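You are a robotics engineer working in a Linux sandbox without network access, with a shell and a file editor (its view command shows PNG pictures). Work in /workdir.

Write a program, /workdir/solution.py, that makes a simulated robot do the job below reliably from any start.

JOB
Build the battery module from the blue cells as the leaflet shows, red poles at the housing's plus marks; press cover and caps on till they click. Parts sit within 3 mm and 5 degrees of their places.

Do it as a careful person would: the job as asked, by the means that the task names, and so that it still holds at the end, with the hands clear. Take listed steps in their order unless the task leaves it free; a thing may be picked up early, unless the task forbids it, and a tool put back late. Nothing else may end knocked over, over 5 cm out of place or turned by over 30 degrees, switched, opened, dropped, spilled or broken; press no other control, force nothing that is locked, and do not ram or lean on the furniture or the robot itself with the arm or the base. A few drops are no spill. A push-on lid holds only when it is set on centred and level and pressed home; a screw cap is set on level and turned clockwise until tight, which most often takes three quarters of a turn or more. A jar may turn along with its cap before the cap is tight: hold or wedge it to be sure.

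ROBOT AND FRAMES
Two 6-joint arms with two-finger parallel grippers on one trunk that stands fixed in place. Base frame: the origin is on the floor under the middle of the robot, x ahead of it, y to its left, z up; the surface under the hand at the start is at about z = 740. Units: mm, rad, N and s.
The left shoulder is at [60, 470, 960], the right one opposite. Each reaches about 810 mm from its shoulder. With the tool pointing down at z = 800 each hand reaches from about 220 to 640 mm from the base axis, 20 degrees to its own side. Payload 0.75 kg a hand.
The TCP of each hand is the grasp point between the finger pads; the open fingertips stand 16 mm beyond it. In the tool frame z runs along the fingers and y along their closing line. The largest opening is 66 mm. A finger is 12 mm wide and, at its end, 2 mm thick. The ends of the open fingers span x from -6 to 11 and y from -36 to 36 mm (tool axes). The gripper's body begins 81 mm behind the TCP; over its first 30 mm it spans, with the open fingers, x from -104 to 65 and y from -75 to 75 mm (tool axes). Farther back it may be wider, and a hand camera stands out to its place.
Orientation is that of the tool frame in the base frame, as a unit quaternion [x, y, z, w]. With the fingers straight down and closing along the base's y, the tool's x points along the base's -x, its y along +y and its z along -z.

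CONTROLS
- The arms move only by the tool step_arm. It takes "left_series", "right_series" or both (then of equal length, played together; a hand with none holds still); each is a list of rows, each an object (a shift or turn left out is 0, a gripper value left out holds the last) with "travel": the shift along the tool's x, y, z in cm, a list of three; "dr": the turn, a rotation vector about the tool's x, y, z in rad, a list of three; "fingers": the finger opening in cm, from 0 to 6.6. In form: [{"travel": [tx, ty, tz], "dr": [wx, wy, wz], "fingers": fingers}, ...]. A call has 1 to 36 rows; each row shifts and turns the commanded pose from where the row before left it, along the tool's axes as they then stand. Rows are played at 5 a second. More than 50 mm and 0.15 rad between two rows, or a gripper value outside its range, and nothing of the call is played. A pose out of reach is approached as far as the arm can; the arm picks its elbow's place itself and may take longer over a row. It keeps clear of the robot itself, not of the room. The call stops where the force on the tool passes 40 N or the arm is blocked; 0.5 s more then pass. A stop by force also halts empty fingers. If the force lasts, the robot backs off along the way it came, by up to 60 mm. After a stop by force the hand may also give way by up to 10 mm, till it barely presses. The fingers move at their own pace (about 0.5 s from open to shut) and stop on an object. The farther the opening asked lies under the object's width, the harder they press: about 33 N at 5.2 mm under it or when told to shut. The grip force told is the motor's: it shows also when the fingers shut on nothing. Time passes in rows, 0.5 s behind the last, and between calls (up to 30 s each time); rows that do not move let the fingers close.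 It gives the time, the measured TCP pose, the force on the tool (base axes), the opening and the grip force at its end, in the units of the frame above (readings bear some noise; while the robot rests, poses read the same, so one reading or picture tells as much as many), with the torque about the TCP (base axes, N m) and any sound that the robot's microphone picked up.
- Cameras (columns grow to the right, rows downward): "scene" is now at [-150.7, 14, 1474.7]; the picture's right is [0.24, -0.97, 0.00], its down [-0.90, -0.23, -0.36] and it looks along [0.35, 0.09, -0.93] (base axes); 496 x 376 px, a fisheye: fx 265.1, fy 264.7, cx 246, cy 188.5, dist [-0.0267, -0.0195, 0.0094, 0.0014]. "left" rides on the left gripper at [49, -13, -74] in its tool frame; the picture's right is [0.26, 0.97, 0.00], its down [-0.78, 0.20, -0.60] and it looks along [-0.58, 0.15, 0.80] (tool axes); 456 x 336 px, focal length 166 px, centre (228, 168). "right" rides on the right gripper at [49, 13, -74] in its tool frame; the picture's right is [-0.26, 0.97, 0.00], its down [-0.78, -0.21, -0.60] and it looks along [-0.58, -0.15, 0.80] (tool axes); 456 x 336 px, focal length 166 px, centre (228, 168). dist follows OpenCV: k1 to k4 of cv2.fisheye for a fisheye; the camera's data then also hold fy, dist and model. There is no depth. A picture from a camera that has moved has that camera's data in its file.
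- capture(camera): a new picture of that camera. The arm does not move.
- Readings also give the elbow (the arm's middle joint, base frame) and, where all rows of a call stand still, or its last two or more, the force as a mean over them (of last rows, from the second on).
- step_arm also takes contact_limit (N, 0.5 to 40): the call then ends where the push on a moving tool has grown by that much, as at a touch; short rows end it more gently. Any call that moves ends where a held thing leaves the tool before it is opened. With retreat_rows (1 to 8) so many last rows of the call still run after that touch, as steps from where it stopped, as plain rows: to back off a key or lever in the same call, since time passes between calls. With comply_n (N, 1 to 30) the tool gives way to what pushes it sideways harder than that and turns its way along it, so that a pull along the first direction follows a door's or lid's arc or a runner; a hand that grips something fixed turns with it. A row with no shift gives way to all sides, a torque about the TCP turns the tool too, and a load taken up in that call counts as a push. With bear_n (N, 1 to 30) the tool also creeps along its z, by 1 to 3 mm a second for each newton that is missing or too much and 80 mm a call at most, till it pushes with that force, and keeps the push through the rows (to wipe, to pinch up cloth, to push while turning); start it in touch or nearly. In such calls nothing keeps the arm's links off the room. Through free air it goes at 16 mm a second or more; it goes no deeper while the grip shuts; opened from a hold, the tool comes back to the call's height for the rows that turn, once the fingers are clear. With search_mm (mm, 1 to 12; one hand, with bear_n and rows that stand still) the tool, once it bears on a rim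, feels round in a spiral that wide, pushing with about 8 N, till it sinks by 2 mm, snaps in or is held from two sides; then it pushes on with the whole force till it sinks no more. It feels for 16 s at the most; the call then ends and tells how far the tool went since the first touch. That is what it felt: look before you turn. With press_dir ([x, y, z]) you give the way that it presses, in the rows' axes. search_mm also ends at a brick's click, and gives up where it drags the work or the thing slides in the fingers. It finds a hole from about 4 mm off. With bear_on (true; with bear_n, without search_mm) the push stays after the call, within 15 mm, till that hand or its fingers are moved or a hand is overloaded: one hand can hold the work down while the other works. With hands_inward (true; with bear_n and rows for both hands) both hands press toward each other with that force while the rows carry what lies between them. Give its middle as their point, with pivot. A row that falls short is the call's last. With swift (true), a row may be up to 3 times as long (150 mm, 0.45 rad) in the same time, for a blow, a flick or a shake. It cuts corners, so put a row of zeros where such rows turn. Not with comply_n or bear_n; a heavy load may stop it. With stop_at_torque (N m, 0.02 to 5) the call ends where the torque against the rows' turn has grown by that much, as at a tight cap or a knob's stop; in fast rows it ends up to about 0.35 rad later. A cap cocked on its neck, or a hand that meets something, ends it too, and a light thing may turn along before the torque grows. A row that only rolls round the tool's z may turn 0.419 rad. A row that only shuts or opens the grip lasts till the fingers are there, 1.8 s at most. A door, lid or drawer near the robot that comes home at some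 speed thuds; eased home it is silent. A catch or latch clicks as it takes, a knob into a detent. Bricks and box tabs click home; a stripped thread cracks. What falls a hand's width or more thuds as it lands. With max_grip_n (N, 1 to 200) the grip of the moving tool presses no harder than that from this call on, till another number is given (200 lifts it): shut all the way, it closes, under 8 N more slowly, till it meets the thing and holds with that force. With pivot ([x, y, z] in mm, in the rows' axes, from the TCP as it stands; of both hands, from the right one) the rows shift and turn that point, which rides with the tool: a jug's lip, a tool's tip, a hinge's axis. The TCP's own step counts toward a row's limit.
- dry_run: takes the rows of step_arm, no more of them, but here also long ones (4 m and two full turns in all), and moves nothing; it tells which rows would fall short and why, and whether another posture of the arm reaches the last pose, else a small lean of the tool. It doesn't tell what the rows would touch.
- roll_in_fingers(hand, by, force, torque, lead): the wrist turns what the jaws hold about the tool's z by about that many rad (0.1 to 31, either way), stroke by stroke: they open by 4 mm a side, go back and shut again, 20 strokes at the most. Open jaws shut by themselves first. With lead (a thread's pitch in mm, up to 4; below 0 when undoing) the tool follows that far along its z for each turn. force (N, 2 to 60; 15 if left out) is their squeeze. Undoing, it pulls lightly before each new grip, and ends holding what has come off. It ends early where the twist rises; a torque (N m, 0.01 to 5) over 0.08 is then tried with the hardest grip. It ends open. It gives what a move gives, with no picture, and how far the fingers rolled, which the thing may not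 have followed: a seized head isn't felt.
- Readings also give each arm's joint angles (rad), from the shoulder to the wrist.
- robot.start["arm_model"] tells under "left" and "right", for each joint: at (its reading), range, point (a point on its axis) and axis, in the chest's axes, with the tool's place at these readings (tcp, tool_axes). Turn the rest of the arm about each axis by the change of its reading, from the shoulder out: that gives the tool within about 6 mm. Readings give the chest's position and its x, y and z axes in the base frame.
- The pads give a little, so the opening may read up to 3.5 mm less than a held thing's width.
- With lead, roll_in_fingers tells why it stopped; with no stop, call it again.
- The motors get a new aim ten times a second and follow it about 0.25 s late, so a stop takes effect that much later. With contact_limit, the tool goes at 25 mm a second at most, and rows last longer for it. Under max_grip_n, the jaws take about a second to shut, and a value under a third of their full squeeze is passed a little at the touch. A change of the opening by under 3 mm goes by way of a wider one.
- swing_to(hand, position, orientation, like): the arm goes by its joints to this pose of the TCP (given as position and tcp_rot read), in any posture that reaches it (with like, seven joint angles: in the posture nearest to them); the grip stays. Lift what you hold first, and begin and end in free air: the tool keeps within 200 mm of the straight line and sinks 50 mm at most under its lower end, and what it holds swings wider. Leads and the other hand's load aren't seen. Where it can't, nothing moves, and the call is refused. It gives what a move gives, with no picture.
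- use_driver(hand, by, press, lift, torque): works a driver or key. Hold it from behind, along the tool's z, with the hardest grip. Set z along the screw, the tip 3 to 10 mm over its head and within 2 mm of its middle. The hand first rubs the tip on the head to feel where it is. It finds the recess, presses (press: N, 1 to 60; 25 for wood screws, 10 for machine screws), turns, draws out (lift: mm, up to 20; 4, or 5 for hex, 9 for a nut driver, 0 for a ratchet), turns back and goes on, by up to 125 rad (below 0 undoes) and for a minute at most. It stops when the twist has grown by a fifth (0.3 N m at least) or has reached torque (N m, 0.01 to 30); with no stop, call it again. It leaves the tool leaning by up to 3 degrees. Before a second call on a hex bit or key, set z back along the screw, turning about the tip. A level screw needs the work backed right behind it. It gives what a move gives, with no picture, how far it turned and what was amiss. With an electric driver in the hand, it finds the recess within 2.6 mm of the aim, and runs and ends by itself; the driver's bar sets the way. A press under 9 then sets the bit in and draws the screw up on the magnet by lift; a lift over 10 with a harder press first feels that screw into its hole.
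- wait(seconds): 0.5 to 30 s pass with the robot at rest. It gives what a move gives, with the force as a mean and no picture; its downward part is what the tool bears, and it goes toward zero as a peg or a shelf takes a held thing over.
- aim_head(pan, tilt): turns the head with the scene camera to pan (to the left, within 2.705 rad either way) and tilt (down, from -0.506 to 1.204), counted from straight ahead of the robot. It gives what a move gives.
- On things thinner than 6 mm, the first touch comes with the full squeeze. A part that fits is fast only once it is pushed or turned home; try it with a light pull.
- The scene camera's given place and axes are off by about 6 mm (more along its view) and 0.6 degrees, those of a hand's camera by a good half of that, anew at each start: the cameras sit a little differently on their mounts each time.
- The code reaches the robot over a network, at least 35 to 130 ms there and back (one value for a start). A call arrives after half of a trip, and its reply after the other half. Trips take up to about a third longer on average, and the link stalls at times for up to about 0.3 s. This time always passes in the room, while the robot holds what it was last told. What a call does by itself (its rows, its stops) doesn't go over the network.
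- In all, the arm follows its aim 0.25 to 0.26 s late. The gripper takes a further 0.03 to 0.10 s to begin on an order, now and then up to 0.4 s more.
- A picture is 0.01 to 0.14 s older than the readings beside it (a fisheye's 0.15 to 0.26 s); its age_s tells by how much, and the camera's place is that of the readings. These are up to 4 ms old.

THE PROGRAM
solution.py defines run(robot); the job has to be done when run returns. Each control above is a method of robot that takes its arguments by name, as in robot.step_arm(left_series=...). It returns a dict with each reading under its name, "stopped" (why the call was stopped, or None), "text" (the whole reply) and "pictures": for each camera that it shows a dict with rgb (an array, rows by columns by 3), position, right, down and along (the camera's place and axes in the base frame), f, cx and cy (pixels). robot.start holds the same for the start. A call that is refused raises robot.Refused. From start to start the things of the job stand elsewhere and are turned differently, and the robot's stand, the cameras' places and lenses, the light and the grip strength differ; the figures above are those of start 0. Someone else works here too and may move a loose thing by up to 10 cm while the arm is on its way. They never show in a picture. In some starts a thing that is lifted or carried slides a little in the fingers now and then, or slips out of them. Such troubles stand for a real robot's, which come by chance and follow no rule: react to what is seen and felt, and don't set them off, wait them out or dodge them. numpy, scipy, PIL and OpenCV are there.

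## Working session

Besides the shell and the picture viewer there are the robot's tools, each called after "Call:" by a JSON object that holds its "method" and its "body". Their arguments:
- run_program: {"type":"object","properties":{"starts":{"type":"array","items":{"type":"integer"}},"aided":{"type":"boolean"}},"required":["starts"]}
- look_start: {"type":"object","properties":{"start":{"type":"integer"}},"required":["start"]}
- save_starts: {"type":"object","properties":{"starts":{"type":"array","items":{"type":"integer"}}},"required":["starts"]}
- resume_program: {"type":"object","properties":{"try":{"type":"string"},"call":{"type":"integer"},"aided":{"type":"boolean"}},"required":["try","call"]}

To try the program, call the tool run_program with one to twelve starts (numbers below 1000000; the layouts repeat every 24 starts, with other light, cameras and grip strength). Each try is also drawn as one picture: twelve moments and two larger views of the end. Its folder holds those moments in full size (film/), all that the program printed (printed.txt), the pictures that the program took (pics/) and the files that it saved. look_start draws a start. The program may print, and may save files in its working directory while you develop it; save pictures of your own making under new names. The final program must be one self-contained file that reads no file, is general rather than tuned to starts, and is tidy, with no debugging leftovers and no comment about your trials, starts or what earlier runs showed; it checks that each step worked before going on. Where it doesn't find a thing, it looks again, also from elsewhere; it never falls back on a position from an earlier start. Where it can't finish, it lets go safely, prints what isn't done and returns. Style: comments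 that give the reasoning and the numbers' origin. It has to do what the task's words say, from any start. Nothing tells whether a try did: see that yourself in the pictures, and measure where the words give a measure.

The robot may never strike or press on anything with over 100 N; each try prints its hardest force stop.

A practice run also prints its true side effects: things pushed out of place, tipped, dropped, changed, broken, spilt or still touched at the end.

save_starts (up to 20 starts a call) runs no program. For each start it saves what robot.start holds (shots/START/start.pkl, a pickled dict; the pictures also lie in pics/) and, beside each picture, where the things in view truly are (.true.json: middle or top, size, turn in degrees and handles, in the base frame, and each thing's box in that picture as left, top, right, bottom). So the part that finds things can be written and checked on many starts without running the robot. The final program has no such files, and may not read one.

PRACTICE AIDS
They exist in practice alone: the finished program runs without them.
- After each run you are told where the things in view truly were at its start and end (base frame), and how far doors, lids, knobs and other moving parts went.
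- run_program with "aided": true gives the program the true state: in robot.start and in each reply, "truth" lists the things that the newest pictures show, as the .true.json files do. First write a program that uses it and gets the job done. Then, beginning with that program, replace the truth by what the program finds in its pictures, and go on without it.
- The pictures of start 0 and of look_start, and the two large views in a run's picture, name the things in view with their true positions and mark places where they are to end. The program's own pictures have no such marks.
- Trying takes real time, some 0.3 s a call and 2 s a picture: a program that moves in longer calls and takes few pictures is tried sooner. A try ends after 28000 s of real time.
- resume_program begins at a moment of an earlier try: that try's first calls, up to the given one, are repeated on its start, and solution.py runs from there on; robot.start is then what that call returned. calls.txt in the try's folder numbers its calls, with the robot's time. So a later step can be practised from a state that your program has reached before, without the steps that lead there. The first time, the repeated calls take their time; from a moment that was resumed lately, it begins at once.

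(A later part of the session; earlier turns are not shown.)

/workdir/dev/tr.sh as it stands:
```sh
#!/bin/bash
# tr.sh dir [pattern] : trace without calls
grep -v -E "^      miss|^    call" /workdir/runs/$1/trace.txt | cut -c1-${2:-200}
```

```bash
cd /workdir && dev/tr.sh 014_start98 210 | head -150
```

```text
SURVEY [] [485. -55. 790.] cpu 29
 LEG cell [397. 165. 796.] up1.00 right cost 2.1 stop None rough False w56 lean 54
    look#1 cell held=False ok=True pres 0.98 agree 0.88 d [-0.4  0.5  0.5] [ 0.4  1.  -0.3] true [-220.  -90.   51.] yaw 0 tilt 0 err [ 0.7 -0.7  0.3]
    look#2 cell held=True ok=True pres 1.08 agree 0.73 d [-1.1 -0.7  2. ] [-0.3 -0.   0.8] true [-219.  -91.   92.] yaw 0 tilt 1 err [ 0.6 -1.1  1.7]
    look#3 cell held=True ok=True pres 1.10 agree 0.80 d [-1.8 -0.2  0. ] [-0.1  1.1  0.6] true [-74.   4. 165.] yaw -1 tilt 1 err [ 1.5 -0.3  1.1]
    look#4 cell held=True ok=True pres 0.85 agree 0.83 d [0.7 0.4 0.2] [ 0.3 -0.2 -0.7] true [-76.   1. 102.] yaw -1 tilt 1 err [ 2.4 -1.1  0.7]
   down [-1.2 -1.  -1.1]
   down [-0.1 -0.9  0.4]
    look#5 cell held=True ok=False pres 0.55 agree 0.13 d [-3.1  3.3 -0.4] [ 5.6 -2.  -0.3] true [-75.   1.  55.] yaw 0 tilt 1 err [-3.8 -2.5 -0.7]
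Setback: the cell doesn't sit in the hand as it should
    look#6 cell held=True ok=True pres 1.24 agree 0.68 d [ 3.4 -2.9  0.4] [-5.4  2.1 -0.4] true [203. -66.  91.] yaw 53 tilt 7 err [-0.7 -0.6  1.2]
    look#7 cell held=False ok=True pres 1.66 agree 0.89 d [ 2.8 -0.3 -0.8] [-0.1 -2.1  0.4] true [206. -59.  45.] yaw 54 tilt 0 err [-2.1 -1.4  0.2]
 LEG cell [ 423. -259.  791.] up1.00 right cost 1.1 stop None rough False w56 lean 36
    look#8 cell held=False ok=True pres 1.73 agree 0.85 d [-2.9  0.4  0.1] [ 0.3  2.2 -0.2] true [206. -59.  45.] yaw 54 tilt 0 err [-1.3 -0.7  0.1]
    look#9 cell held=True ok=True pres 1.66 agree 0.88 d [-1.3 -0.4 -0.1] [-0.1  0.9 -0.2] true [205. -59.  89.] yaw 55 tilt 0 err [-0.5 -0.8  0.5]
    look#10 cell held=True ok=True pres 0.94 agree 0.80 d [ 0.3 -0.2 -0.1] [-0.1 -0.2  0.4] true [-74.   0. 163.] yaw 0 tilt 2 err [ 0.2 -0.1  0.8]
    look#11 cell held=True ok=True pres 1.09 agree 0.70 d [ 0.9  0.1 -0.2] [ 0.1 -1.  -0.1] true [-75.   0. 102.] yaw 0 tilt 1 err [ 1.2 -0.   0.5]
   down [-0.1 -0.2 -2.3]
   down [-0.4  0.4 -0.1]
    look#12 cell held=True ok=True pres 0.48 agree 0.75 d [0.3 0.2 0.2] [ 0.1 -0.1  0.1] true [-75.   1.  55.] yaw 0 tilt 0 err [ 0.5 -0.4 -0.3]
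   held misfit 0.20
    look#13 cell held=False ok=True pres 1.02 agree 0.77 d [-0.4 -0.2  0.6] [-0.3  0.8 -0.4] true [-75.   1.  55.] yaw 0 tilt 0 err [ 0.9 -0.4  0.3]
   misfit 0.48 [0.1 0.3 0.8]
 LEG cell [414. 429. 753.] up0.00 left cost 1.8 stop None rough False w56 lean 52
    look#14 cell held=False ok=True pres 1.71 agree 0.78 d [-1.5  0.3  0.4] [ 0.3 -0.2 -2. ] true [-482.  -75.    7.] yaw -18 tilt 90 err [-1.6 -1.3  1.8]
    look#15 cell held=True ok=True pres 0.96 agree 0.75 d [-0.7 -0.  -0.7] [-0.1  0.5  0.5] true [-483.  -76.   51.] yaw 55 tilt 90 err [ 0.  -0.3  2.2]
    look#16 cell held=True ok=True pres 1.01 agree 0.78 d [ 0.3 -1.2 -0.6] [-0.7 -0.1  0.5] true [-14.  -2. 163.] yaw 0 tilt 1 err [ 0.2 -0.1 -1. ]
    look#17 cell held=True ok=True pres 1.10 agree 0.82 d [-0.  -0.  -0.1] [ 0.   0.  -0.1] true [-15.   1. 105.] yaw 0 tilt 1 err [-0.1 -0.4 -0.8]
   down [ 0.6  0.1 -0.2]
   down [ 0.   0.3 -1.2]
    look#18 cell held=True ok=True pres 0.96 agree 0.79 d [-1.4 -0.1  0.2] [-0.1  1.  -0.6] true [-14.   0.  55.] yaw 0 tilt 0 err [-1.1 -0.2 -0.8]
   held misfit 0.19
    look#19 cell held=False ok=True pres 0.94 agree 0.88 d [-0.3 -0.8  0.6] [-0.8  0.2  0.1] true [-14.   0.  55.] yaw 0 tilt 0 err [-1.2 -0.4 -0.2]
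   misfit 0.21 [-1.2 -1.2  0.3]
 LEG cell [538. 250. 796.] up1.00 left cost 3.2 stop [320.  34.] rough False w56 lean 1
    look#20 cell held=False ok=True pres 1.35 agree 0.89 d [-2.  -1.2  0.1] [-0.6  1.2  0. ] true [-304.   50.   51.] yaw 0 tilt 0 err [-0.3  0.5  0.1]
    look#21 cell held=True ok=True pres 1.51 agree 0.78 d [ 1.9  0.8 -0.6] [ 0.6 -0.7 -0.2] true [-305.   50.   94.] yaw 0 tilt 0 err [-1.3 -0.3 -0.1]
    look#22 cell held=True ok=True pres 1.18 agree 0.83 d [ 0.2  0.2 -0.3] [ 0.1 -0.   0.4] true [ -86. -166.   91.] yaw -79 tilt 0 err [-0.9 -0.5 -0.8]
    look#23 cell held=False ok=True pres 1.65 agree 0.84 d [-0.1 -0.3  0.5] [-0.  -0.2  0.2] true [ -88. -166.   45.] yaw -79 tilt 0 err [-0.6  0.3 -0.1]
 LEG cell [320.  35. 791.] up1.00 right cost 0.1 stop None rough False w56 lean 12
    look#24 cell held=False ok=True pres 1.53 agree 0.96 d [-0.4  0.  -0.3] [-0.2  0.3 -0.3] true [ -88. -166.   45.] yaw -79 tilt 0 err [-0.4  0.5 -0.4]
    look#25 cell held=True ok=True pres 1.42 agree 0.91 d [0.2 0.3 0.5] [ 0.2 -0.3 -0.1] true [ -87. -166.   89.] yaw -79 tilt 0 err [-0.8 -0.  -1.3]
    look#26 cell held=True ok=True pres 1.44 agree 0.88 d [-0.5 -0.4 -0.1] [-0.3  0.3  0.1] true [ 45.   1. 168.] yaw 0 tilt 0 err [-0.2 -0.3 -1.6]
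    look#27 cell held=True ok=True pres 1.36 agree 0.88 d [0.1 0.1 0. ] [ 0.1 -0.1  0. ] true [ 47.   1. 104.] yaw 0 tilt 1 err [-0.5  0.  -1.5]
   down [-0.4  0.8  0.7]
   down [-0.4  0.7 -0.7]
    look#28 cell held=True ok=True pres 1.14 agree 0.78 d [-0.5 -0.1  0.2] [-0.1  0.3 -0.1] true [45.  0. 55.] yaw 0 tilt 1 err [-1.1 -0.  -1.1]
   held misfit 0.29
    look#29 cell held=False ok=True pres 1.02 agree 0.85 d [ 0.9 -1.1  0.6] [-0.9 -0.1 -0.5] true [45.  0. 55.] yaw 0 tilt 0 err [-0.1 -0.3 -0.5]
   misfit 0.21 [-0.3 -1.4 -0. ]
 LEG cell [398. 250. 796.] up1.00 left cost 3.9 stop None rough False w56 lean 30
    look#30 cell held=False ok=True pres 0.48 agree 0.94 d [ 0.  -0.4  1.3] [ 0.1 -0.1 -0. ] true [-304.  -90.   51.] yaw 0 tilt 0 err [-0.4 -0.9  1.3]
    look#31 cell held=True ok=True pres 0.59 agree 0.81 d [-0.  -1.  -1.1] [-0.5  0.2 -0.7] true [-304.  -89.   93.] yaw 0 tilt 0 err [-0.7 -1.5  1.1]
    look#32 cell held=True ok=True pres 1.08 agree 0.86 d [-0.9 -0.2 -0.2] [-0.1  0.6  0.8] true [-44.  -1. 166.] yaw 0 tilt 1 err [ 0.3  0.8 -0.2]
    look#33 cell held=True ok=True pres 1.05 agree 0.91 d [ 0.2  0.4 -0.2] [ 0.2 -0.1 -0.1] true [-45.  -1. 103.] yaw 0 tilt 1 err [0.2 0.9 0.3]
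   down [ 0.9 -0.1  0.3]
   down [ 1.5 -0.4  0.3]
    look#34 cell held=True ok=True pres 0.96 agree 0.79 d [-0.5 -0.5 -0. ] [-0.3  0.1 -0.7] true [-44.   0.  55.] yaw 0 tilt 0 err [-0.1  1.2 -0.2]
   held misfit 0.22
    look#35 cell held=False ok=True pres 0.97 agree 0.95 d [-0.9  1.2 -0.1] [0.7 0.5 0.6] true [-44.   0.  55.] yaw 0 tilt 0 err [ 0.4  0.5 -0.3]
   misfit 0.21 [-2.2 -0.4  0.2]
 LEG cell [640. 214. 790.] up1.00 left cost 5.9 stop [ 292. -107.] rough False w25 lean 22
    look#36 cell held=False ok=True pres 1.45 agree 0.82 d [ 1.1 -0.6  0.4] [-0.3 -0.4  0.3] true [-270.  152.   45.] yaw -46 tilt 0 err [-1.3  0.4  0.1]
    look#37 cell held=True ok=True pres 1.64 agree 0.88 d [-0.2 -1.7  1. ] [-0.7  0.5  0.3] true [-271.  153.   88.] yaw -45 tilt 0 err [-1.   0.4  0.4]
    look#38 cell held=True ok=True pres 1.02 agree 0.75 d [ 1.7  0.5 -0.3] [ 0.3 -1.1 -0.8] true [  54. -198.   86.] yaw 89 tilt 1 err [0.8 1.4 0.4]
    look#39 cell held=False ok=True pres 1.26 agree 0.79 d [-1.9 -0.5 -0.9] [-0.2 -1.   0.1] true [  56. -196.   45.] yaw -90 tilt 0 err [ 0.7  0.8 -1.5]
 LEG cell [ 289. -110.  789.] up1.00 right cost 2.0 stop None rough False w56 lean 23
    look#40 cell held=False ok=True pres 1.46 agree 0.75 d [-0.1  1.   1.3] [0.7 0.1 0.7] true [  56. -196.   45.] yaw -90 tilt 0 err [ 0.3  0.9 -0.2]
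    look#41 cell held=True ok=True pres 1.02 agree 0.85 d [-0.7 -1.4 -0. ] [-0.7  0.5  0.6] true [  57. -196.   88.] yaw -90 tilt 0 err [0.6 0.3 0.2]
    look#42 cell held=True ok=True pres 1.07 agree 0.83 d [-0.7 -0.9 -0.6] [-0.6  0.4 -0.3] true [ 18.  -1. 164.] yaw -1 tilt 1 err [-0.4  1.6 -0.9]
    look#43 cell held=True ok=True pres 1.13 agree 0.88 d [ 0.5 -0.3  0.2] [-0.2 -0.2 -0. ] true [ 15.  -2. 104.] yaw 0 tilt 1 err [-0.9  1.6 -0.5]
   down [ 1.6  0.9 -0.2]
   down [2.3 1.  0.7]
    look#44 cell held=True ok=True pres 1.02 agree 0.87 d [-1.   0.5  0. ] [ 0.4  0.5 -0.2] true [15.  0. 55.] yaw -1 tilt 1 err [0.1 1.7 0.1]
   held misfit 0.47
    look#45 cell held=False ok=True pres 0.89 agree 0.86 d [-5.8 -0.7  0.8] [-1.4  3.7  0. ] true [15.  0. 55.] yaw -1 tilt 0 err [2.6 1.1 0.7]
   misfit 0.50 [-6.1 -2.3  1.4]
 LEG cell [646. 320. 752.] up0.01 left cost 17.2 stop [303.  80.] rough True w57 lean 6
    look#46 cell held=False ok=True pres 1.90 agree 0.76 d [-2.2  0.5  0. ] [ 0.3  0.3 -3.2] true [-376.  157.    7.] yaw -74 tilt 90 err [-1.2 -0.3  2.3]
    look#47 cell held=True ok=True pres 1.90 agree 0.80 d [1.9 1.3 0.7] [0.5 0.1 5.3] true [-376.  158.   50.] yaw 36 tilt 90 err [-2.2 -0.5  0.7]
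    look#48 cell held=True ok=True pres 1.85 agree 0.75 d [ 0.3 -0.1 -0.1] [-0.3 -0.6  0.9] true [-183. -183.   51.] yaw -90 tilt 90 err [ 0.3 -0.2  0.3]
    look#49 cell held=False ok=True pres 1.88 agree 0.76 d [ 0.9 -0.7  0.3] [ 0.3 -1.6 -3.2] true [-183. -180.    7.] yaw -1 tilt 90 err [-0.4 -0.6  1.5]
 LEG cell [306. 130. 754.] up0.02 left cost 6.0 stop [320.  51.] rough False w56 lean 44
    look#50 cell held=False ok=True pres 1.77 agree 0.79 d [-0.2  0.4  0.3] [0.1 0.8 3.2] true [-183. -180.    7.] yaw -1 tilt 90 err [-0.7 -0.9  1. ]
    look#51 cell held=True ok=True pres 1.46 agree 0.70 d [-0.8 -1.4 -1.2] [-0.9  0.9 -0.5] true [-185. -181.   50.] yaw 35 tilt 89 err [ 0.8 -0.6  0.6]
    look#52 cell held=True ok=True pres 1.01 agree 0.76 d [ 0.4 -0.1 -0.3] [-0.  -0.2  0.5] true [-106. -167.   88.] yaw -48 tilt 1 err [ 0.5  0.3 -0.6]
    look#53 cell held=False ok=True pres 1.07 agree 0.90 d [-1.   0.6 -0.2] [ 0.3  0.5 -0.7] true [-106. -165.   45.] yaw -48 tilt 0 err [ 0.8 -0.   0.4]
 LEG cell [321.  52. 791.] up1.00 right cost 1.7 stop None rough False w56 lean 11
    look#54 cell held=False ok=True pres 1.32 agree 0.84 d [ 2.   0.3 -0.3] [ 0.5 -1.1  0.8] true [-106. -165.   45.] yaw -48 tilt 0 err [0.2 0.8 0.1]
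    look#55 cell held=True ok=True pres 1.22 agree 0.85 d [-0.3 -0.2 -0.3] [-0.  -0.1  0. ] true [-105. -165.   87.] yaw -48 tilt 0 err [-0.1  0.5 -0.7]
    look#56 cell held=True ok=True pres 1.27 agree 0.87 d [ 0.  -0.4 -0.4] [-0.3 -0.1 -0.1] true [ 76.   0. 166.] yaw 0 tilt 1 err [-0.6  0.3 -0.9]
    look#57 cell held=True ok=True pres 1.16 agree 0.82 d [ 0.7  0.  -0.2] [-0.  -0.5 -0. ] true [ 75.  -1. 105.] yaw 0 tilt 1 err [-1.4  0.4 -1.2]
   down [-0.7  2.   2.7]
   down [-1.4  1.6 -0.3]
    look#58 cell held=True ok=True pres 1.19 agree 0.81 d [ 0.3 -0.2  0.4] [-0.1 -0.2  0.2] true [75. -1. 56.] yaw 0 tilt 1 err [-1.2  0.4 -1.1]
   held misfit 0.26
    look#59 cell held=False ok=True pres 0.84 agree 0.68 d [ 1.  -0.5  1.1] [-0.2 -1.3  1.2] true [76. -1. 55.] yaw 0 tilt 0 err [-2.1  0.8  0.9]
   misfit 0.52 [ 2.6 -0.2  1.5]
 LEG carrier [ 345. -147.  751.] up1.00 right cost 2.5 stop None rough False w58.4 lean 13
    look#60 carrier held=False ok=True pres 0.91 agree 0.86 d [ 0.1  0.4 -0.2] [-0.8  0.   0.2] true [  93. -139.    5.] yaw -2 tilt 1 err [ 0.   0.2 -0. ]
    look#61 carrier held=True ok=True pres 0.90 agree 0.70 d [-1.2  0.2  0.6] [0.3 0.1 0.1] true [  93. -139.   48.] yaw -1 tilt 2 err [-0.5  0.1  0.5]
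    look#62 carrier held=True ok=True pres 0.57 agree 0.67 d [-0.2  0.1  0.2] [ 0.2  0.  -0. ] true [  3.   2. 127.] yaw -1 tilt 0 err [-0.8 -0.   0.4]
    look#63 carrier held=True ok=True pres 0.61 agree 0.62 d [-0.1 -0.1  0. ] [ 0.2 -0.   0. ] true [  0.  -1. 118.] yaw 0 tilt 0 err [-0.4  0.5  0.6]
   down [ 0.4  1.2 -0.2]
    look#64 carrier held=True ok=True pres 0.66 agree 0.76 d [-0.3  0.  -0. ] [-0.1 -0.3 -0. ] true [ -1.   0. 103.] yaw 0 tilt 0 err [-0.5  0.5 -0. ]
   held misfit 0.41
    look#65 carrier held=False ok=True pres 0.52 agree 0.88 d [ 0.3 -0.   0.2] [-0.1  0.  -0. ] true [  0.   0. 103.] yaw 0 tilt 0 err [-1.1  0.5  0.2]
   misfit 0.32 [-1.1  0.1  0.2]
 LEG copper strap [ 342. -445.  745.] up1.00 right cost 1.8 stop None rough False w12.8 lean 30
    look#66 copper strap held=False ok=True pres 0.91 agree 0.80 d [-0.6  0.6  0.1] [-0.2  0.1 -0.4] true [ 392. -140.   -1.] yaw 15 tilt 0 err [ 0.3  1.1 -0.3]
    look#67 copper strap held=True ok=True pres 0.78 agree 0.80 d [ 0.4 -0.2  0.5] [ 0.2  0.3 -0.5] true [ 391. -140.   45.] yaw 15 tilt 0 err [ 0.2  1.4 -1. ]
    look#68 copper strap held=True ok=True pres 0.37 agree 0.90 d [ 0.1 -0.3  0. ] [-0.1  2.3  0. ] true [-58.  17. 128.] yaw 0 tilt 0 err [-1.2  0.5 -0.5]
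    look#69 copper strap held=True ok=True pres 0.46 agree 0.85 d [ 0.2 -0.   1. ] [-0.2 -0.2 -0.2] true [-60.  16. 115.] yaw -1 tilt 3 err [-0.7  0.5  0.2]
   down [0.9 1.  2.3]
    look#70 copper strap held=True ok=True pres 0.21 agree 0.82 d [-0.4 -0.  -0.4] [ 0.1  0.8 -0.4] true [-60.  17. 105.] yaw 0 tilt 3 err [-0.9  0.5  0.2]
   held misfit 0.50
    look#71 copper strap held=False ok=True pres 0.54 agree 0.95 d [-0.6  0.1  0.1] [-0.7  0.  -0.2] true [-60.  17. 104.] yaw 0 tilt 0 err [-0.3  0.3  1.3]
   misfit 0.53 [-0.2 -0.8  1.5]
 LEG copper strap [ 387. -170.  745.] up1.00 right cost 1.8 stop None rough False w12.8 lean 12
    look#72 copper strap held=False ok=True pres 0.96 agree 0.78 d [ 0.2 -0.1 -0. ] [-0.1  0.1 -0.5] true [116. -98.  -1.] yaw -80 tilt 0 err [-0.3  0.6 -0.2]
    look#73 copper strap held=True ok=True pres 0.93 agree 0.89 d [ 0.3  0.2 -0.1] [-0.4 -0.2 -0.2] true [115. -98.  47.] yaw -80 tilt 0 err [-0.4  1.  -1.2]
Setback: something is in the way of the right hand
    look#74 copper strap held=True ok=True pres 0.95 agree 0.89 d [0.  0.1 0. ] [-0.6 -0.2 -0.1] true [  69. -156.   45.] yaw 18 tilt 0 err [ 0.3  1.3 -1.9]
    look#75 copper strap held=False ok=True pres 0.93 agree 0.91 d [-0.1  0.4  0.9] [-0.9  0.   0.2] true [  69. -157.   -1.] yaw 19 tilt 0 err [-0.4  1.1 -0.3]
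 LEG copper strap [ 328. -122.  745.] up1.00 right cost 1.8 stop None rough False w12.8 lean 22
    look#76 copper strap held=False ok=True pres 0.96 agree 0.89 d [-0.3 -0.4  0.7] [-0.1  0.4 -0.2] true [  69. -157.   -1.] yaw 19 tilt 0 err [-0.5  0.6  0.4]
    look#77 copper strap held=True ok=True pres 0.93 agree 0.93 d [ 0.8 -0.3 -1.1] [ 0.1 -1.7 -1. ] true [  69. -156.   46.] yaw 18 tilt 1 err [-0.2  0.1 -1.6]
    look#78 copper strap held=True ok=True pres 0.60 agree 0.94 d [ 0.2 -0.2  0.9] [-0.1 -0.4 -0.1] true [  1.  17. 129.] yaw 0 tilt 1 err [-0.6  0.  -0.3]
    look#79 copper strap held=True ok=True pres 0.64 agree 0.93 d [ 0.1 -0.1  0.6] [-0.2 -0.6 -0.2] true [  1.  16. 114.] yaw 0 tilt 2 err [-0.3  0.6  0.4]
   down [0.1 0.2 1. ]
    look#80 copper strap held=True ok=True pres 0.61 agree 0.81 d [ 0.2 -0.1  0.5] [-0.2 -0.5  0. ] true [  1.  16. 105.] yaw 0 tilt 2 err [-0.9  0.8  0.3]
   held misfit 0.58
    look#81 copper strap held=False ok=True pres 0.67 agree 0.94 d [-0.  -0.4  0.2] [-0.  -0.3 -1.2] true [  1.  16. 104.] yaw 0 tilt 0 err [-0.8  1.3  1.6]
   misfit 0.69 [ 0.2 -0.9  1.8]
 LEG copper strap [340. -16. 745.] up1.00 right cost 1.1 stop None rough False w12.8 lean 12
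    look#82 copper strap held=False ok=True pres 0.96 agree 0.73 d [-0.4  0.6  0.1] [-0.2  0.2  0.3] true [ -37. -146.   -1.] yaw -41 tilt 0 err [-0.3 -0.2 -0. ]
    look#83 copper strap held=True ok=True pres 0.93 agree 0.85 d [ 1.6 -0.   0.2] [-0.  -1.6  0. ] true [ -38. -147.   44.] yaw -41 tilt 0 err [-1.3  1.1 -1.4]
    look#84 copper strap held=True ok=True pres 0.73 agree 0.72 d [ 0.4 -0.1 -0.5] [-0.6 -0.1 -0.2] true [ 61.  18. 132.] yaw -1 tilt 1 err [-2.   1.8 -2.7]
    look#85 copper strap held=True ok=True pres 0.74 agree 0.70 d [ 0.2  0.  -0.2] [-0.2 -1.4  0.3] true [ 61.  15. 116.] yaw -1 tilt 2 err [-1.6  1.2 -2.9]
   down [ 0.8 -0.5  0. ]
    look#86 copper strap held=True ok=True pres 0.75 agree 0.69 d [-0.1 -0.1 -0.3] [-0.2  0.3 -0.2] true [ 61.  15. 107.] yaw -2 tilt 3 err [-1.6  1.2 -3.4]
   held misfit 0.07
    look#87 copper strap held=False ok=True pres 0.66 agree 0.82 d [-0.4  0.7  0.4] [0.1 0.2 1.4] true [ 60.  15. 104.] yaw -2 tilt 0 err [-0.1  0.5  0. ]
   misfit 0.33 [-0.5  0.8  0.2]
 LEG copper strap [ 554. -196.  745.] up1.00 right cost 3.9 stop None rough False w12.8 lean 22
    look#88 copper strap held=False ok=True pres 0.94 agree 0.73 d [0.2 0.4 0.2] [ 0.2 -0.1  0.3] true [141.  70.  -1.] yaw -23 tilt 0 err [-0.7  1.   0.1]
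    look#89 copper strap held=True ok=True pres 0.91 agree 0.70 d [-1.9  0.1 -0.8] [0.1 0.7 0.1] true [140.  71.  46.] yaw -22 tilt 1 err [-1.4  0.3 -1.4]
    look#90 copper strap held=True ok=True pres 0.58 agree 0.89 d [-0.1  0.3  1.2] [-0.3  1.3 -0.2] true [-30. -15. 131.] yaw 0 tilt 1 err [-0.3  0.2  0.1]
    look#91 copper strap held=True ok=True pres 0.57 agree 0.90 d [-0.2 -0.3  0.2] [-0.3 -0.3  0.6] true [-29. -15. 114.] yaw 0 tilt 2 err [-0.2 -0.2 -0.1]
   down [-0.6  0.   1.1]
```

```bash
cd /workdir && grep -n "carrier" runs/014_start99/trace.txt | cut -c1-200 | head -40; n=$(grep -n "LEG carrier" runs/014_start99/trace.txt | tail -1 | cut -d: -f1); sed -n "$n,+45p" runs/014_start99/trace.txt | cut -c1-150
```

```text
373: LEG carrier [ 585. -120.  761.] up1.00 right cost 8.8 stop [338. 173.] rough False w58.4 lean 30
378:    look#43 carrier held=False ok=True pres 0.73 agree 0.59 d [ 0.2 -0.1  0.1] [-0.4 -0.   0.1] true [272.  96.  15.] yaw -7 tilt 0 err [0.  0.2 0.6]
388:    look#44 carrier held=True ok=True pres 0.70 agree 0.76 d [-0.1  0.1 -0.3] [ 0.4  0.4 -0.1] true [273.  95.  56.] yaw -8 tilt 1 err [0.  0.1 0.3]
391:    look#45 carrier held=True ok=True pres 0.85 agree 0.79 d [-0.1  0.   0.1] [ 0.  -0.  -0.1] true [ -23. -152.   48.] yaw 7 tilt 1 err [ 0.7  0.1 -0.6]
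401:    look#46 carrier held=False ok=True pres 0.91 agree 0.87 d [ 0.2 -0.  -1.5] [ 0.7 -0.   0.1] true [ -24. -151.    3.] yaw 7 tilt 0 err [0.3 0.2 0.4]
402: LEG carrier [338. 175. 749.] up1.00 left cost 3.5 stop None rough False w58.4 lean 1
408:    look#47 carrier held=False ok=True pres 0.92 agree 0.76 d [-0.1 -0.1 -0.4] [-0.4  0.2 -0.1] true [ -24. -151.    3.] yaw 7 tilt 0 err [ 0.4  0.3 -0.1]
422:    look#48 carrier held=True ok=True pres 0.86 agree 0.67 d [ 0.1 -0.1 -0.2] [ 0.2  0.  -0.1] true [ -24. -151.   46.] yaw 7 tilt 0 err [-0.1  1.1 -0.4]
426:    look#49 carrier held=True ok=True pres 0.31 agree 0.63 d [-0.3  0.  -0.2] [-0.3  0.  -0. ] true [ -2.   0. 129.] yaw 0 tilt 1 err [ 0.2 -0.4  0.3]
443:    look#50 carrier held=True ok=False pres 0.35 agree 0.56 d [-0.   0.   0.1] [-0. -0.  0.] true [ -1.   1. 119.] yaw 0 tilt 0 err [0.5 0.1 0.4]
444:Setback: the carrier doesn't sit in the hand as it should
447:    look#51 carrier held=True ok=True pres 0.82 agree 0.65 d [ 0.2 -0.1 -0.1] [-0.   0.2 -0.1] true [ -54. -141.   49.] yaw -22 tilt 0 err [ 0.2 -0.2 -0.2]
455:    look#52 carrier held=False ok=True pres 0.93 agree 0.84 d [-0.4 -0.4 -0.5] [-0.3  0.6  0. ] true [ -55. -142.    3.] yaw -21 tilt 0 err [ 0.1  0.3 -0.2]
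456: LEG carrier [347. 207. 748.] up1.00 left cost 4.1 stop None rough False w58.4 lean 0
460:    look#53 carrier held=False ok=True pres 0.88 agree 0.81 d [0.7 0.1 0.1] [ 0.3 -0.4 -0.1] true [ -55. -142.    3.] yaw -21 tilt 0 err [ 0.7  0.2 -0.1]
468:    look#54 carrier held=True ok=True pres 0.84 agree 0.60 d [ 0.8 -0.   0. ] [-0.4 -0.1 -0.2] true [ -55. -142.   48.] yaw -21 tilt 0 err [ 0.8  0.2 -0.6]
471:    look#55 carrier held=True ok=True pres 0.42 agree 0.67 d [ 0.2 -0.  -0.2] [0.1 0.  0. ] true [ -1.   1. 128.] yaw 0 tilt 0 err [-0.  -0.1 -0.1]
480:    look#56 carrier held=True ok=True pres 0.42 agree 0.60 d [ 0.2 -0.  -0.1] [0.2 0.  0. ] true [ -1.   0. 117.] yaw 0 tilt 0 err [ 0.6 -0.2  0.3]
492:    look#57 carrier held=True ok=True pres 0.48 agree 0.88 d [-0.1  0.  -0.3] [ 0.  -0.1 -0.1] true [ -1.   1. 103.] yaw 0 tilt 0 err [ 0.7 -0.1 -0.3]
497:    look#58 carrier held=False ok=True pres 0.46 agree 0.92 d [-0.2 -0.2  0. ] [ 0.7 -0.   0.1] true [ -1.   1. 103.] yaw 0 tilt 0 err [ 0.5 -0.5 -0.2]
 LEG carrier [347. 207. 748.] up1.00 left cost 4.1 stop None rough False w58.4 lean 0
    call#265 t504 l n20  gap66.0 F[ 6 -5 -2]  
    call#266 t508 l n20  gap66.0 F[ 3 -4  0]  
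      miss [0.6 0.4 0.1] q [ 2.6 -0.7  0.8 -1.7 -1.9  1.2] way [1.  0.5 0.4 1.  1.  1. ] fr [0.8 1.1 1.6 1.1 1.7 0.8] at [-0.675, 0.375, 1.993, -0.044
    look#53 carrier held=False ok=True pres 0.88 agree 0.81 d [0.7 0.1 0.1] [ 0.3 -0.4 -0.1] true [ -55. -142.    3.] yaw -21 tilt 0 err [ 0.7  0.2 -0
    call#268 t511 l n7  gap66.0 F[ 2 -2  3]  
      miss [-1.   0.8  0.7] q [-0.  -4.7  6.  -0.4 -2.1  1.1] way [ 0.7  1.   1.  -1.  -1.   1. ] fr [0.8 1.1 1.6 1.2 1.8 0.8] at [-0.674, 0.478, 2.02
    call#269 t512 l n2  gap66.0 F[-4  3  2]  
      miss [-0.1 -0.  -0.3] q [-0.   0.3  1.  -0.4 -2.1  1.1] way [ 0.   1.  -1.   0.3  1.  -0.7] fr [0.8 1.1 1.5 1.1 1.7 0.8] at [-0.674, 0.483, 2.01
    call#270 t514 l n2  gap57.0 F[-4  2  2]  
    call#271 t516 l n7  gap57.0 F[-1  1 -6]  
      miss [ 0.1  0.2 -0.4] q [ 0.1  1.7 -1.4  1.6  1.6 -0.4] way [-0.1 -1.  -1.   0.3  1.  -0.4] fr [0.8 1.1 1.5 1.1 1.8 0.8] at [-0.674, 0.37, 2.004
    look#54 carrier held=True ok=True pres 0.84 agree 0.60 d [ 0.8 -0.   0. ] [-0.4 -0.1 -0.2] true [ -55. -142.   48.] yaw -21 tilt 0 err [ 0.8  0.2 
    call#273 t520 l n13  gap57.0 F[ 0 -1  2]  
      miss [ 0.9  0.5 -0.3] q [ 2.8 -0.6  2.  -2.7 -4.9 -0. ] way [ 1.  1.  1.  1. -1. -1.] fr [0.8 1.2 1.5 1.1 1.7 0.8] at [-0.586, 0.616, 1.253, -0.
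    look#55 carrier held=True ok=True pres 0.42 agree 0.67 d [ 0.2 -0.  -0.2] [0.1 0.  0. ] true [ -1.   1. 128.] yaw 0 tilt 0 err [-0.  -0.1 -0.1]
    call#275 t522 l n4  gap57.0 F[ 2 -1  3]  
      miss [ 0.8  0.5 -1.3] q [ 1.3  4.9 -4.3  1.1  2.1 -3.6] way [-0.9  1.   1.  -0.7 -1.   1. ] fr [0.7 1.2 1.5 1.3 1.5 0.8] at [-0.586, 0.635, 1.25
    call#276 t523 l n2  gap57.0 F[12 -8 -3]  
      miss [-0.   0.1 -1.9] q [-0.7  3.9 -0.3  2.1 -0.9  0.4] way [-0.9 -1.   1.  -0.7 -1.   1. ] fr [0.7 1.1 1.5 1.3 1.6 0.8] at [-0.588, 0.634, 1.26
    call#277 t524 l n2  gap57.0 F[12 -8 -2]  
      miss [-0.3 -0.9  2.7] q [-0.7 -5.1 -0.3 -2.9  1.1  2.4] way [ 0.5 -1.   0.2 -1.   0.6 -0.3] fr [0.7 1.2 1.5 1.4 1.5 0.8] at [-0.588, 0.625, 1.26
    call#278 t525 l n2  gap57.0 F[-9  5  0]  
      miss [-0.7  0.5 -0.9] q [-0.7  1.9 -0.3  2.1  4.1  0.4] way [ 0.5  1.   0.2  1.  -0.7 -1. ] fr [0.7 1.1 1.5 1.2 1.5 0.8] at [-0.588, 0.632, 1.26
    look#56 carrier held=True ok=True pres 0.42 agree 0.60 d [ 0.2 -0.  -0.1] [0.2 0.  0. ] true [ -1.   0. 117.] yaw 0 tilt 0 err [ 0.6 -0.2  0.3]
    call#280 t527 l n2  gap57.0 F[-7  3 -4]  
      miss [ 0.7 -0.7  0.9] q [-0.4  0.  -3.2 -0.   0.1 -0.5] way [ 1. -0. -1. -1. -0.  1.] fr [0.7 1.1 1.5 1.1 1.7 0.8] at [-0.586, 0.632, 1.257, -0.
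    call#281 t528 l n2  gap57.0 F[ 8 -5  1]  
      miss [-0.1 -0.6  0.6] q [-0.4  0.  -2.2 -2.   2.1 -0.5] way [ 0.3 -0.   1.   0.  -0.   0.3] fr [0.7 1.1 1.5 1.1 1.7 0.9] at [-0.586, 0.632, 1.25
    call#282 t529 l n2  gap57.0 F[ 4 -2  1]  
      miss [-0.6 -0.3  0. ] q [-0.4  0.  -0.2 -2.   2.1 -0.5] way [ 0.3 -0.   1.   1.  -1.   0.3] fr [0.7 1.1 1.5 1.1 1.7 0.9] at [-0.586, 0.632, 1.26
    call#283 t530 l n2  gap57.0 F[-9  6 -2]  
      miss [-0.9  0.4  0. ] q [-0.4  0.  -0.2 -0.   5.1 -0.5] way [ 0.3 -0.   0.2  1.  -1.   0.3] fr [0.7 1.1 1.5 1.2 1.8 0.9] at [-0.586, 0.632, 1.26
    call#284 t532 l n8  gap57.0 F[ 3 -2  8]  
      miss [0.8 0.1 1.9] q [-0.4 -1.9 -3.4  4.   3.2  1.3] way [ 0.2  1.   1.  -0.  -1.   0.5] fr [0.7 1.1 1.5 1.2 2.  0.9] at [-0.586, 0.651, 1.279, 
   down [ 0.8  0.2 -0.1]
    look#57 carrier held=True ok=True pres 0.48 agree 0.88 d [-0.1  0.  -0.3] [ 0.  -0.1 -0.1] true [ -1.   1. 103.] yaw 0 tilt 0 err [ 0.7 -0.1 -0.3]
   held misfit 0.27
    call#286 t534 l n2  gap66.0 F[ 2 -2  4]  
    call#287 t536 l n7  gap66.0 F[ 1  0 -7]  
      miss [-0.9  1.  -2. ] q [ -0.   -3.7  13.3   1.9 -10.6  -2.7] way [ 0.  -1.  -1.   0.1  1.  -0.2] fr [0.7 1.1 1.5 1.2 2.  0.9] at [-0.586, 0.599
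    look#58 carrier held=False ok=True pres 0.46 agree 0.92 d [-0.2 -0.2  0. ] [ 0.7 -0.   0.1] true [ -1.   1. 103.] yaw 0 tilt 0 err [ 0.5 -0.5 -0.2
   misfit 0.21 [-0.3  0.4 -0.2]
 LEG copper strap [331.  38. 745.] up1.00 left cost 1.0 stop None rough False w12.8 lean 12
    call#289 t544 l n28  gap22.0 F[ 2 -2  4]  
      miss [-0.  -0.1  1. ] q [-1.4 -4.9  6.2  4.5 -6.4  3.1] way [-0.8  1.   1.   1.  -1.  -1. ] fr [0.7 1.  1.7 1.2 2.  0.9] at [-1.091, 0.721, 1.35
```

```bash
cd /workdir && n=$(grep -n "LEG cover" runs/014_start98/trace.txt | head -1 | cut -d: -f1); sed -n "$n,+75p" runs/014_start98/trace.txt | cut -c1-420 | sed 's/way \[.*aim.*//' 
```

```text
 LEG cover [ 488. -382.  748.] up1.00 right cost 0.3 stop None rough False w58.2 lean 12
    call#593 t1147 r n15  gap65.8 F[-2  0  3]  
      miss [-1.4 -0.5 -1.4] q [-1.3  0.   6.1  2.1 -4.1  2.2] 
    look#139 cover held=False ok=True pres 0.96 agree 0.84 d [-0.   0.2 -0.1] [ 0.2  0.  -0. ] true [328.   5.   2.] yaw 11 tilt 0 err [-0.9  1.  -0.2]
    call#595 t1150 r n7  gap65.8 F[0 0 4]  
      miss [-0.4  0.2  0.6] q [-0.1 -1.8  1.3  1.3  1.3 -1.7] 
    call#596 t1151 r n2  gap57.1 F[ 1 -2  5]  
    call#597 t1153 r n7  gap57.1 F[ 0 -1 -6]  
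      miss [ 0.6 -0.9  0.4] q [ 0.2 -0.6 -1.6 -6.7  0.2  5.3] 
    look#140 cover held=True ok=True pres 0.91 agree 0.78 d [-0.5  0.2  0.2] [ 0.4  0.1 -0.1] true [329.   3.  47.] yaw 11 tilt 0 err [-0.9  1.5  0.2]
    call#599 t1158 r n19  gap57.1 F[0 0 3]  
      miss [ 0.2  2.6 -0.7] q [  2.6  15.7 -27.4   0.8  15.7   6.3] 
    look#141 cover held=True ok=True pres 0.72 agree 0.77 d [ 0.  0. -0.] [ 0.1  0.  -0. ] true [ -2.  -1. 130.] yaw -1 tilt 1 err [-0.3  0.8  0.3]
    call#601 t1159 r n2  gap57.1 F[15 14 -1]  
      miss [ 0.9 -1.3 -1.1] q [-2.2 -2.9  9.1 -0.8 -8.2  0.3] 
    call#602 t1160 r n2  gap57.1 F[-6 -6 -2]  
      miss [-0.6 -0.7 -2.1] q [ 0.8 -2.9 12.1 -2.8 -8.2 -2.7] 
    call#603 t1161 r n2  gap57.1 F[-13 -11  -2]  
      miss [-1.1 -0.   1. ] q [ 0.8 -2.9  2.1  1.2  2.8 -2.7] 
    call#604 t1162 r n4  gap57.1 F[0 2 3]  
      miss [-1.   0.2  1. ] q [ 0.7 -2.1  0.8  1.9  2.9 -1.5] 
    call#605 t1164 r n2  gap57.1 F[-8 -7  0]  
      miss [ 0.5 -0.1  0.3] q [ 0.7 -2.1  2.8 -4.1 -4.1  0.5] 
    look#142 cover held=True ok=True pres 0.70 agree 0.78 d [ 0. -0. -0.] [-0.1 -0.   0. ] true [  1.   1. 120.] yaw -1 tilt 0 err [-1.2 -0.4  0.4]
    call#607 t1165 r n2  gap57.1 F[2 2 0]  
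      miss [ 0.6 -0.1  0.3] q [ 0.3 -0.6 -0.1 -3.4 -1.6 -0.1] 
    call#608 t1166 r n2  gap57.1 F[2 2 0]  
      miss [ 0.6 -0.1  0.3] q [ 0.3 -0.6 -0.1 -3.4 -1.6 -0.1] 
    call#609 t1167 r n2  gap57.1 F[-9 -8 -1]  
      miss [-0.9 -1.2 -0.9] q [-1.7 -0.6  3.9  3.6  3.4 -0.1] 
    call#610 t1168 r n2  gap57.1 F[4 2 1]  
      miss [1.7 1.9 3.4] q [ 0.3 -0.6 -9.1  0.6 -1.6  1.9] 
    call#611 t1170 r n9  gap57.1 F[3 3 8]  ['heard:snap']
      miss [-0.7  0.4  2. ] q [ 0.2 -4.9  3.   3.5  0.  -2.9] 
   down [-0.7  0.4  0. ]
    call#612 t1173 r n10 {'bear_n': 12} gap57.1 F[ 3  4 15]  
TEXT time_s: 1172.8 | left_position: [217.8, 561.9, 1081.1] | left_tcp_rot: [-0.257, 0.966, -0.02, -0.019] | left_ft_force: [0.0, -1.1, 0.3] | left_mean force: [0.74, 0.03, 0.03] | left_moment: [0.03, -0.01, 0.03] | left_finger_gap: 21.1 | left_grip_force: 0.0 | left_joint angles: [-0.559, -0.55, 0.0, 2.007, 0.028, 1.733, -0.035] | left_elbow: [-29.9, 414.2, 1247.1] | right_position: [484.4, -50.7, 864.6] | right_tcp
   pressed [1.  1.4 0.2]
    call#613 t1175 r n10 {'bear_n': 20} gap57.1 F[-2 -3 21]  
TEXT time_s: 1175.3 | left_position: [217.8, 561.9, 1081.1] | left_tcp_rot: [-0.257, 0.966, -0.02, -0.019] | left_ft_force: [1.0, 1.4, -0.1] | left_mean force: [0.5, 0.09, 0.34] | left_moment: [0.03, 0.0, 0.03] | left_finger_gap: 21.1 | left_grip_force: 0.2 | left_joint angles: [-0.559, -0.55, 0.0, 2.007, 0.028, 1.733, -0.035] | left_elbow: [-29.9, 414.2, 1247.1] | right_position: [484.8, -49.9, 864.5] | right_tcp_ro
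   pressed [ 1.   2.2 -0.3]
    call#614 t1178 r n10 {'bear_n': 30} gap57.1 F[-6 -7 33]  
TEXT time_s: 1177.9 | left_position: [217.8, 561.9, 1081.2] | left_tcp_rot: [-0.257, 0.966, -0.02, -0.019] | left_ft_force: [-0.2, 0.0, 1.1] | left_mean force: [0.54, -0.05, 0.0] | left_moment: [0.0, 0.01, 0.04] | left_finger_gap: 21.1 | left_grip_force: 0.1 | left_joint angles: [-0.559, -0.55, 0.0, 2.007, 0.028, 1.733, -0.035] | left_elbow: [-29.9, 414.2, 1247.1] | right_position: [485.8, -49.6, 863.9] | right_tcp_r
   pressed [2.6 2.8 0.2]
    look#143 cover held=True ok=True pres 0.66 agree 0.74 d [ 0.5 -0.1  0.4] [-0.1 -1.8  0.1] true [ -2.   2. 106.] yaw 0 tilt 0 err [-1.  -0.5  1.3]
   held misfit 0.72
    call#616 t1180 r n2  gap66.0 F[7 5 2]  ["right hand out of reach, approached as far as the arm can:row 1 (row 1: the arm can't take that pose from this posture; short by 0.0 mm and 0.052 rad)"]
    call#617 t1182 r n7  gap66.0 F[ 1  2 -6]  
      miss [ -5.8  -6.5 -46.6] q [  -1.6   -0.6  157.1    8.8 -144.6  -31.9] 
Setback: something is in the way of the right hand
 LEG cover [487. -52. 853.] up1.00 right cost 0.4 stop None rough False w58.2 lean 22
    call#618 t1184 r n8  gap66.0 F[0 1 2]  
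      miss [ -1.5  -7.2 -50. ] q [  -5.6   31.7  110.9   15.9 -128.5  -42.1] 
Setback: something is in the way of the right hand
 LEG cover [487. -52. 853.] up1.00 right cost 0.4 stop None rough False w58.2 lean 22
    call#619 t1189 r n18  gap66.0 F[0 0 4]  
      miss [ -4.1  -4.6 -48.6] q [  -1.6   30.7  108.9   22.9 -123.5  -46.1] 
Setback: something is in the way of the right hand
 LEG cover [487. -52. 853.] up1.00 right cost 0.4 stop None rough False w58.2 lean 22
Setback: a move was refused: row 10 steps farther than a row can; nothing moved
 LEG cover [487. -52. 853.] up1.00 right cost 0.4 stop None rough False w58.2 lean 22
Setback: a move was refused: row 10 steps farther than a row can; nothing moved
 LEG cover [487. -52. 853.] up1.00 right cost 0.4 stop None rough False w58.2 lean 22
Setback: a move was refused: row 10 steps farther than a row can; nothing moved
 LEG cover [487. -52. 853.] up1.00 right cost 0.4 stop None rough False w58.2 lean 22
Setback: a move was refused: row 10 steps farther than a row can; nothing moved
 LEG cover [487. -52. 853.] up1.00 right cost 0.4 stop None rough False w58.2 lean 22
Setback: a move was refused: row 10 steps farther than a row can; nothing moved
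 LEG cover [487. -52. 853.] up1.00 right cost 0.4 stop None rough False w58.2 lean 22
Setback: a move was refused: row 10 steps farther than a row can; nothing moved
 LEG cover [487. -52. 853.] up1.00 right cost 0.4 stop None rough False w58.2 lean 22
Setback: a move was refused: row 10 steps farther than a row can; nothing moved
    call#620 t1198 r n34  gap66.0 F[ 4 -2  3]  ['heard:pop']
      miss [ -3.1  -5.  -42.5] q [ -25.6   -5.9  145.4   -6.7 -136.1  -19. ] 
Traceback (most recent call last):
  File "solution.py", line 1853, in run
```

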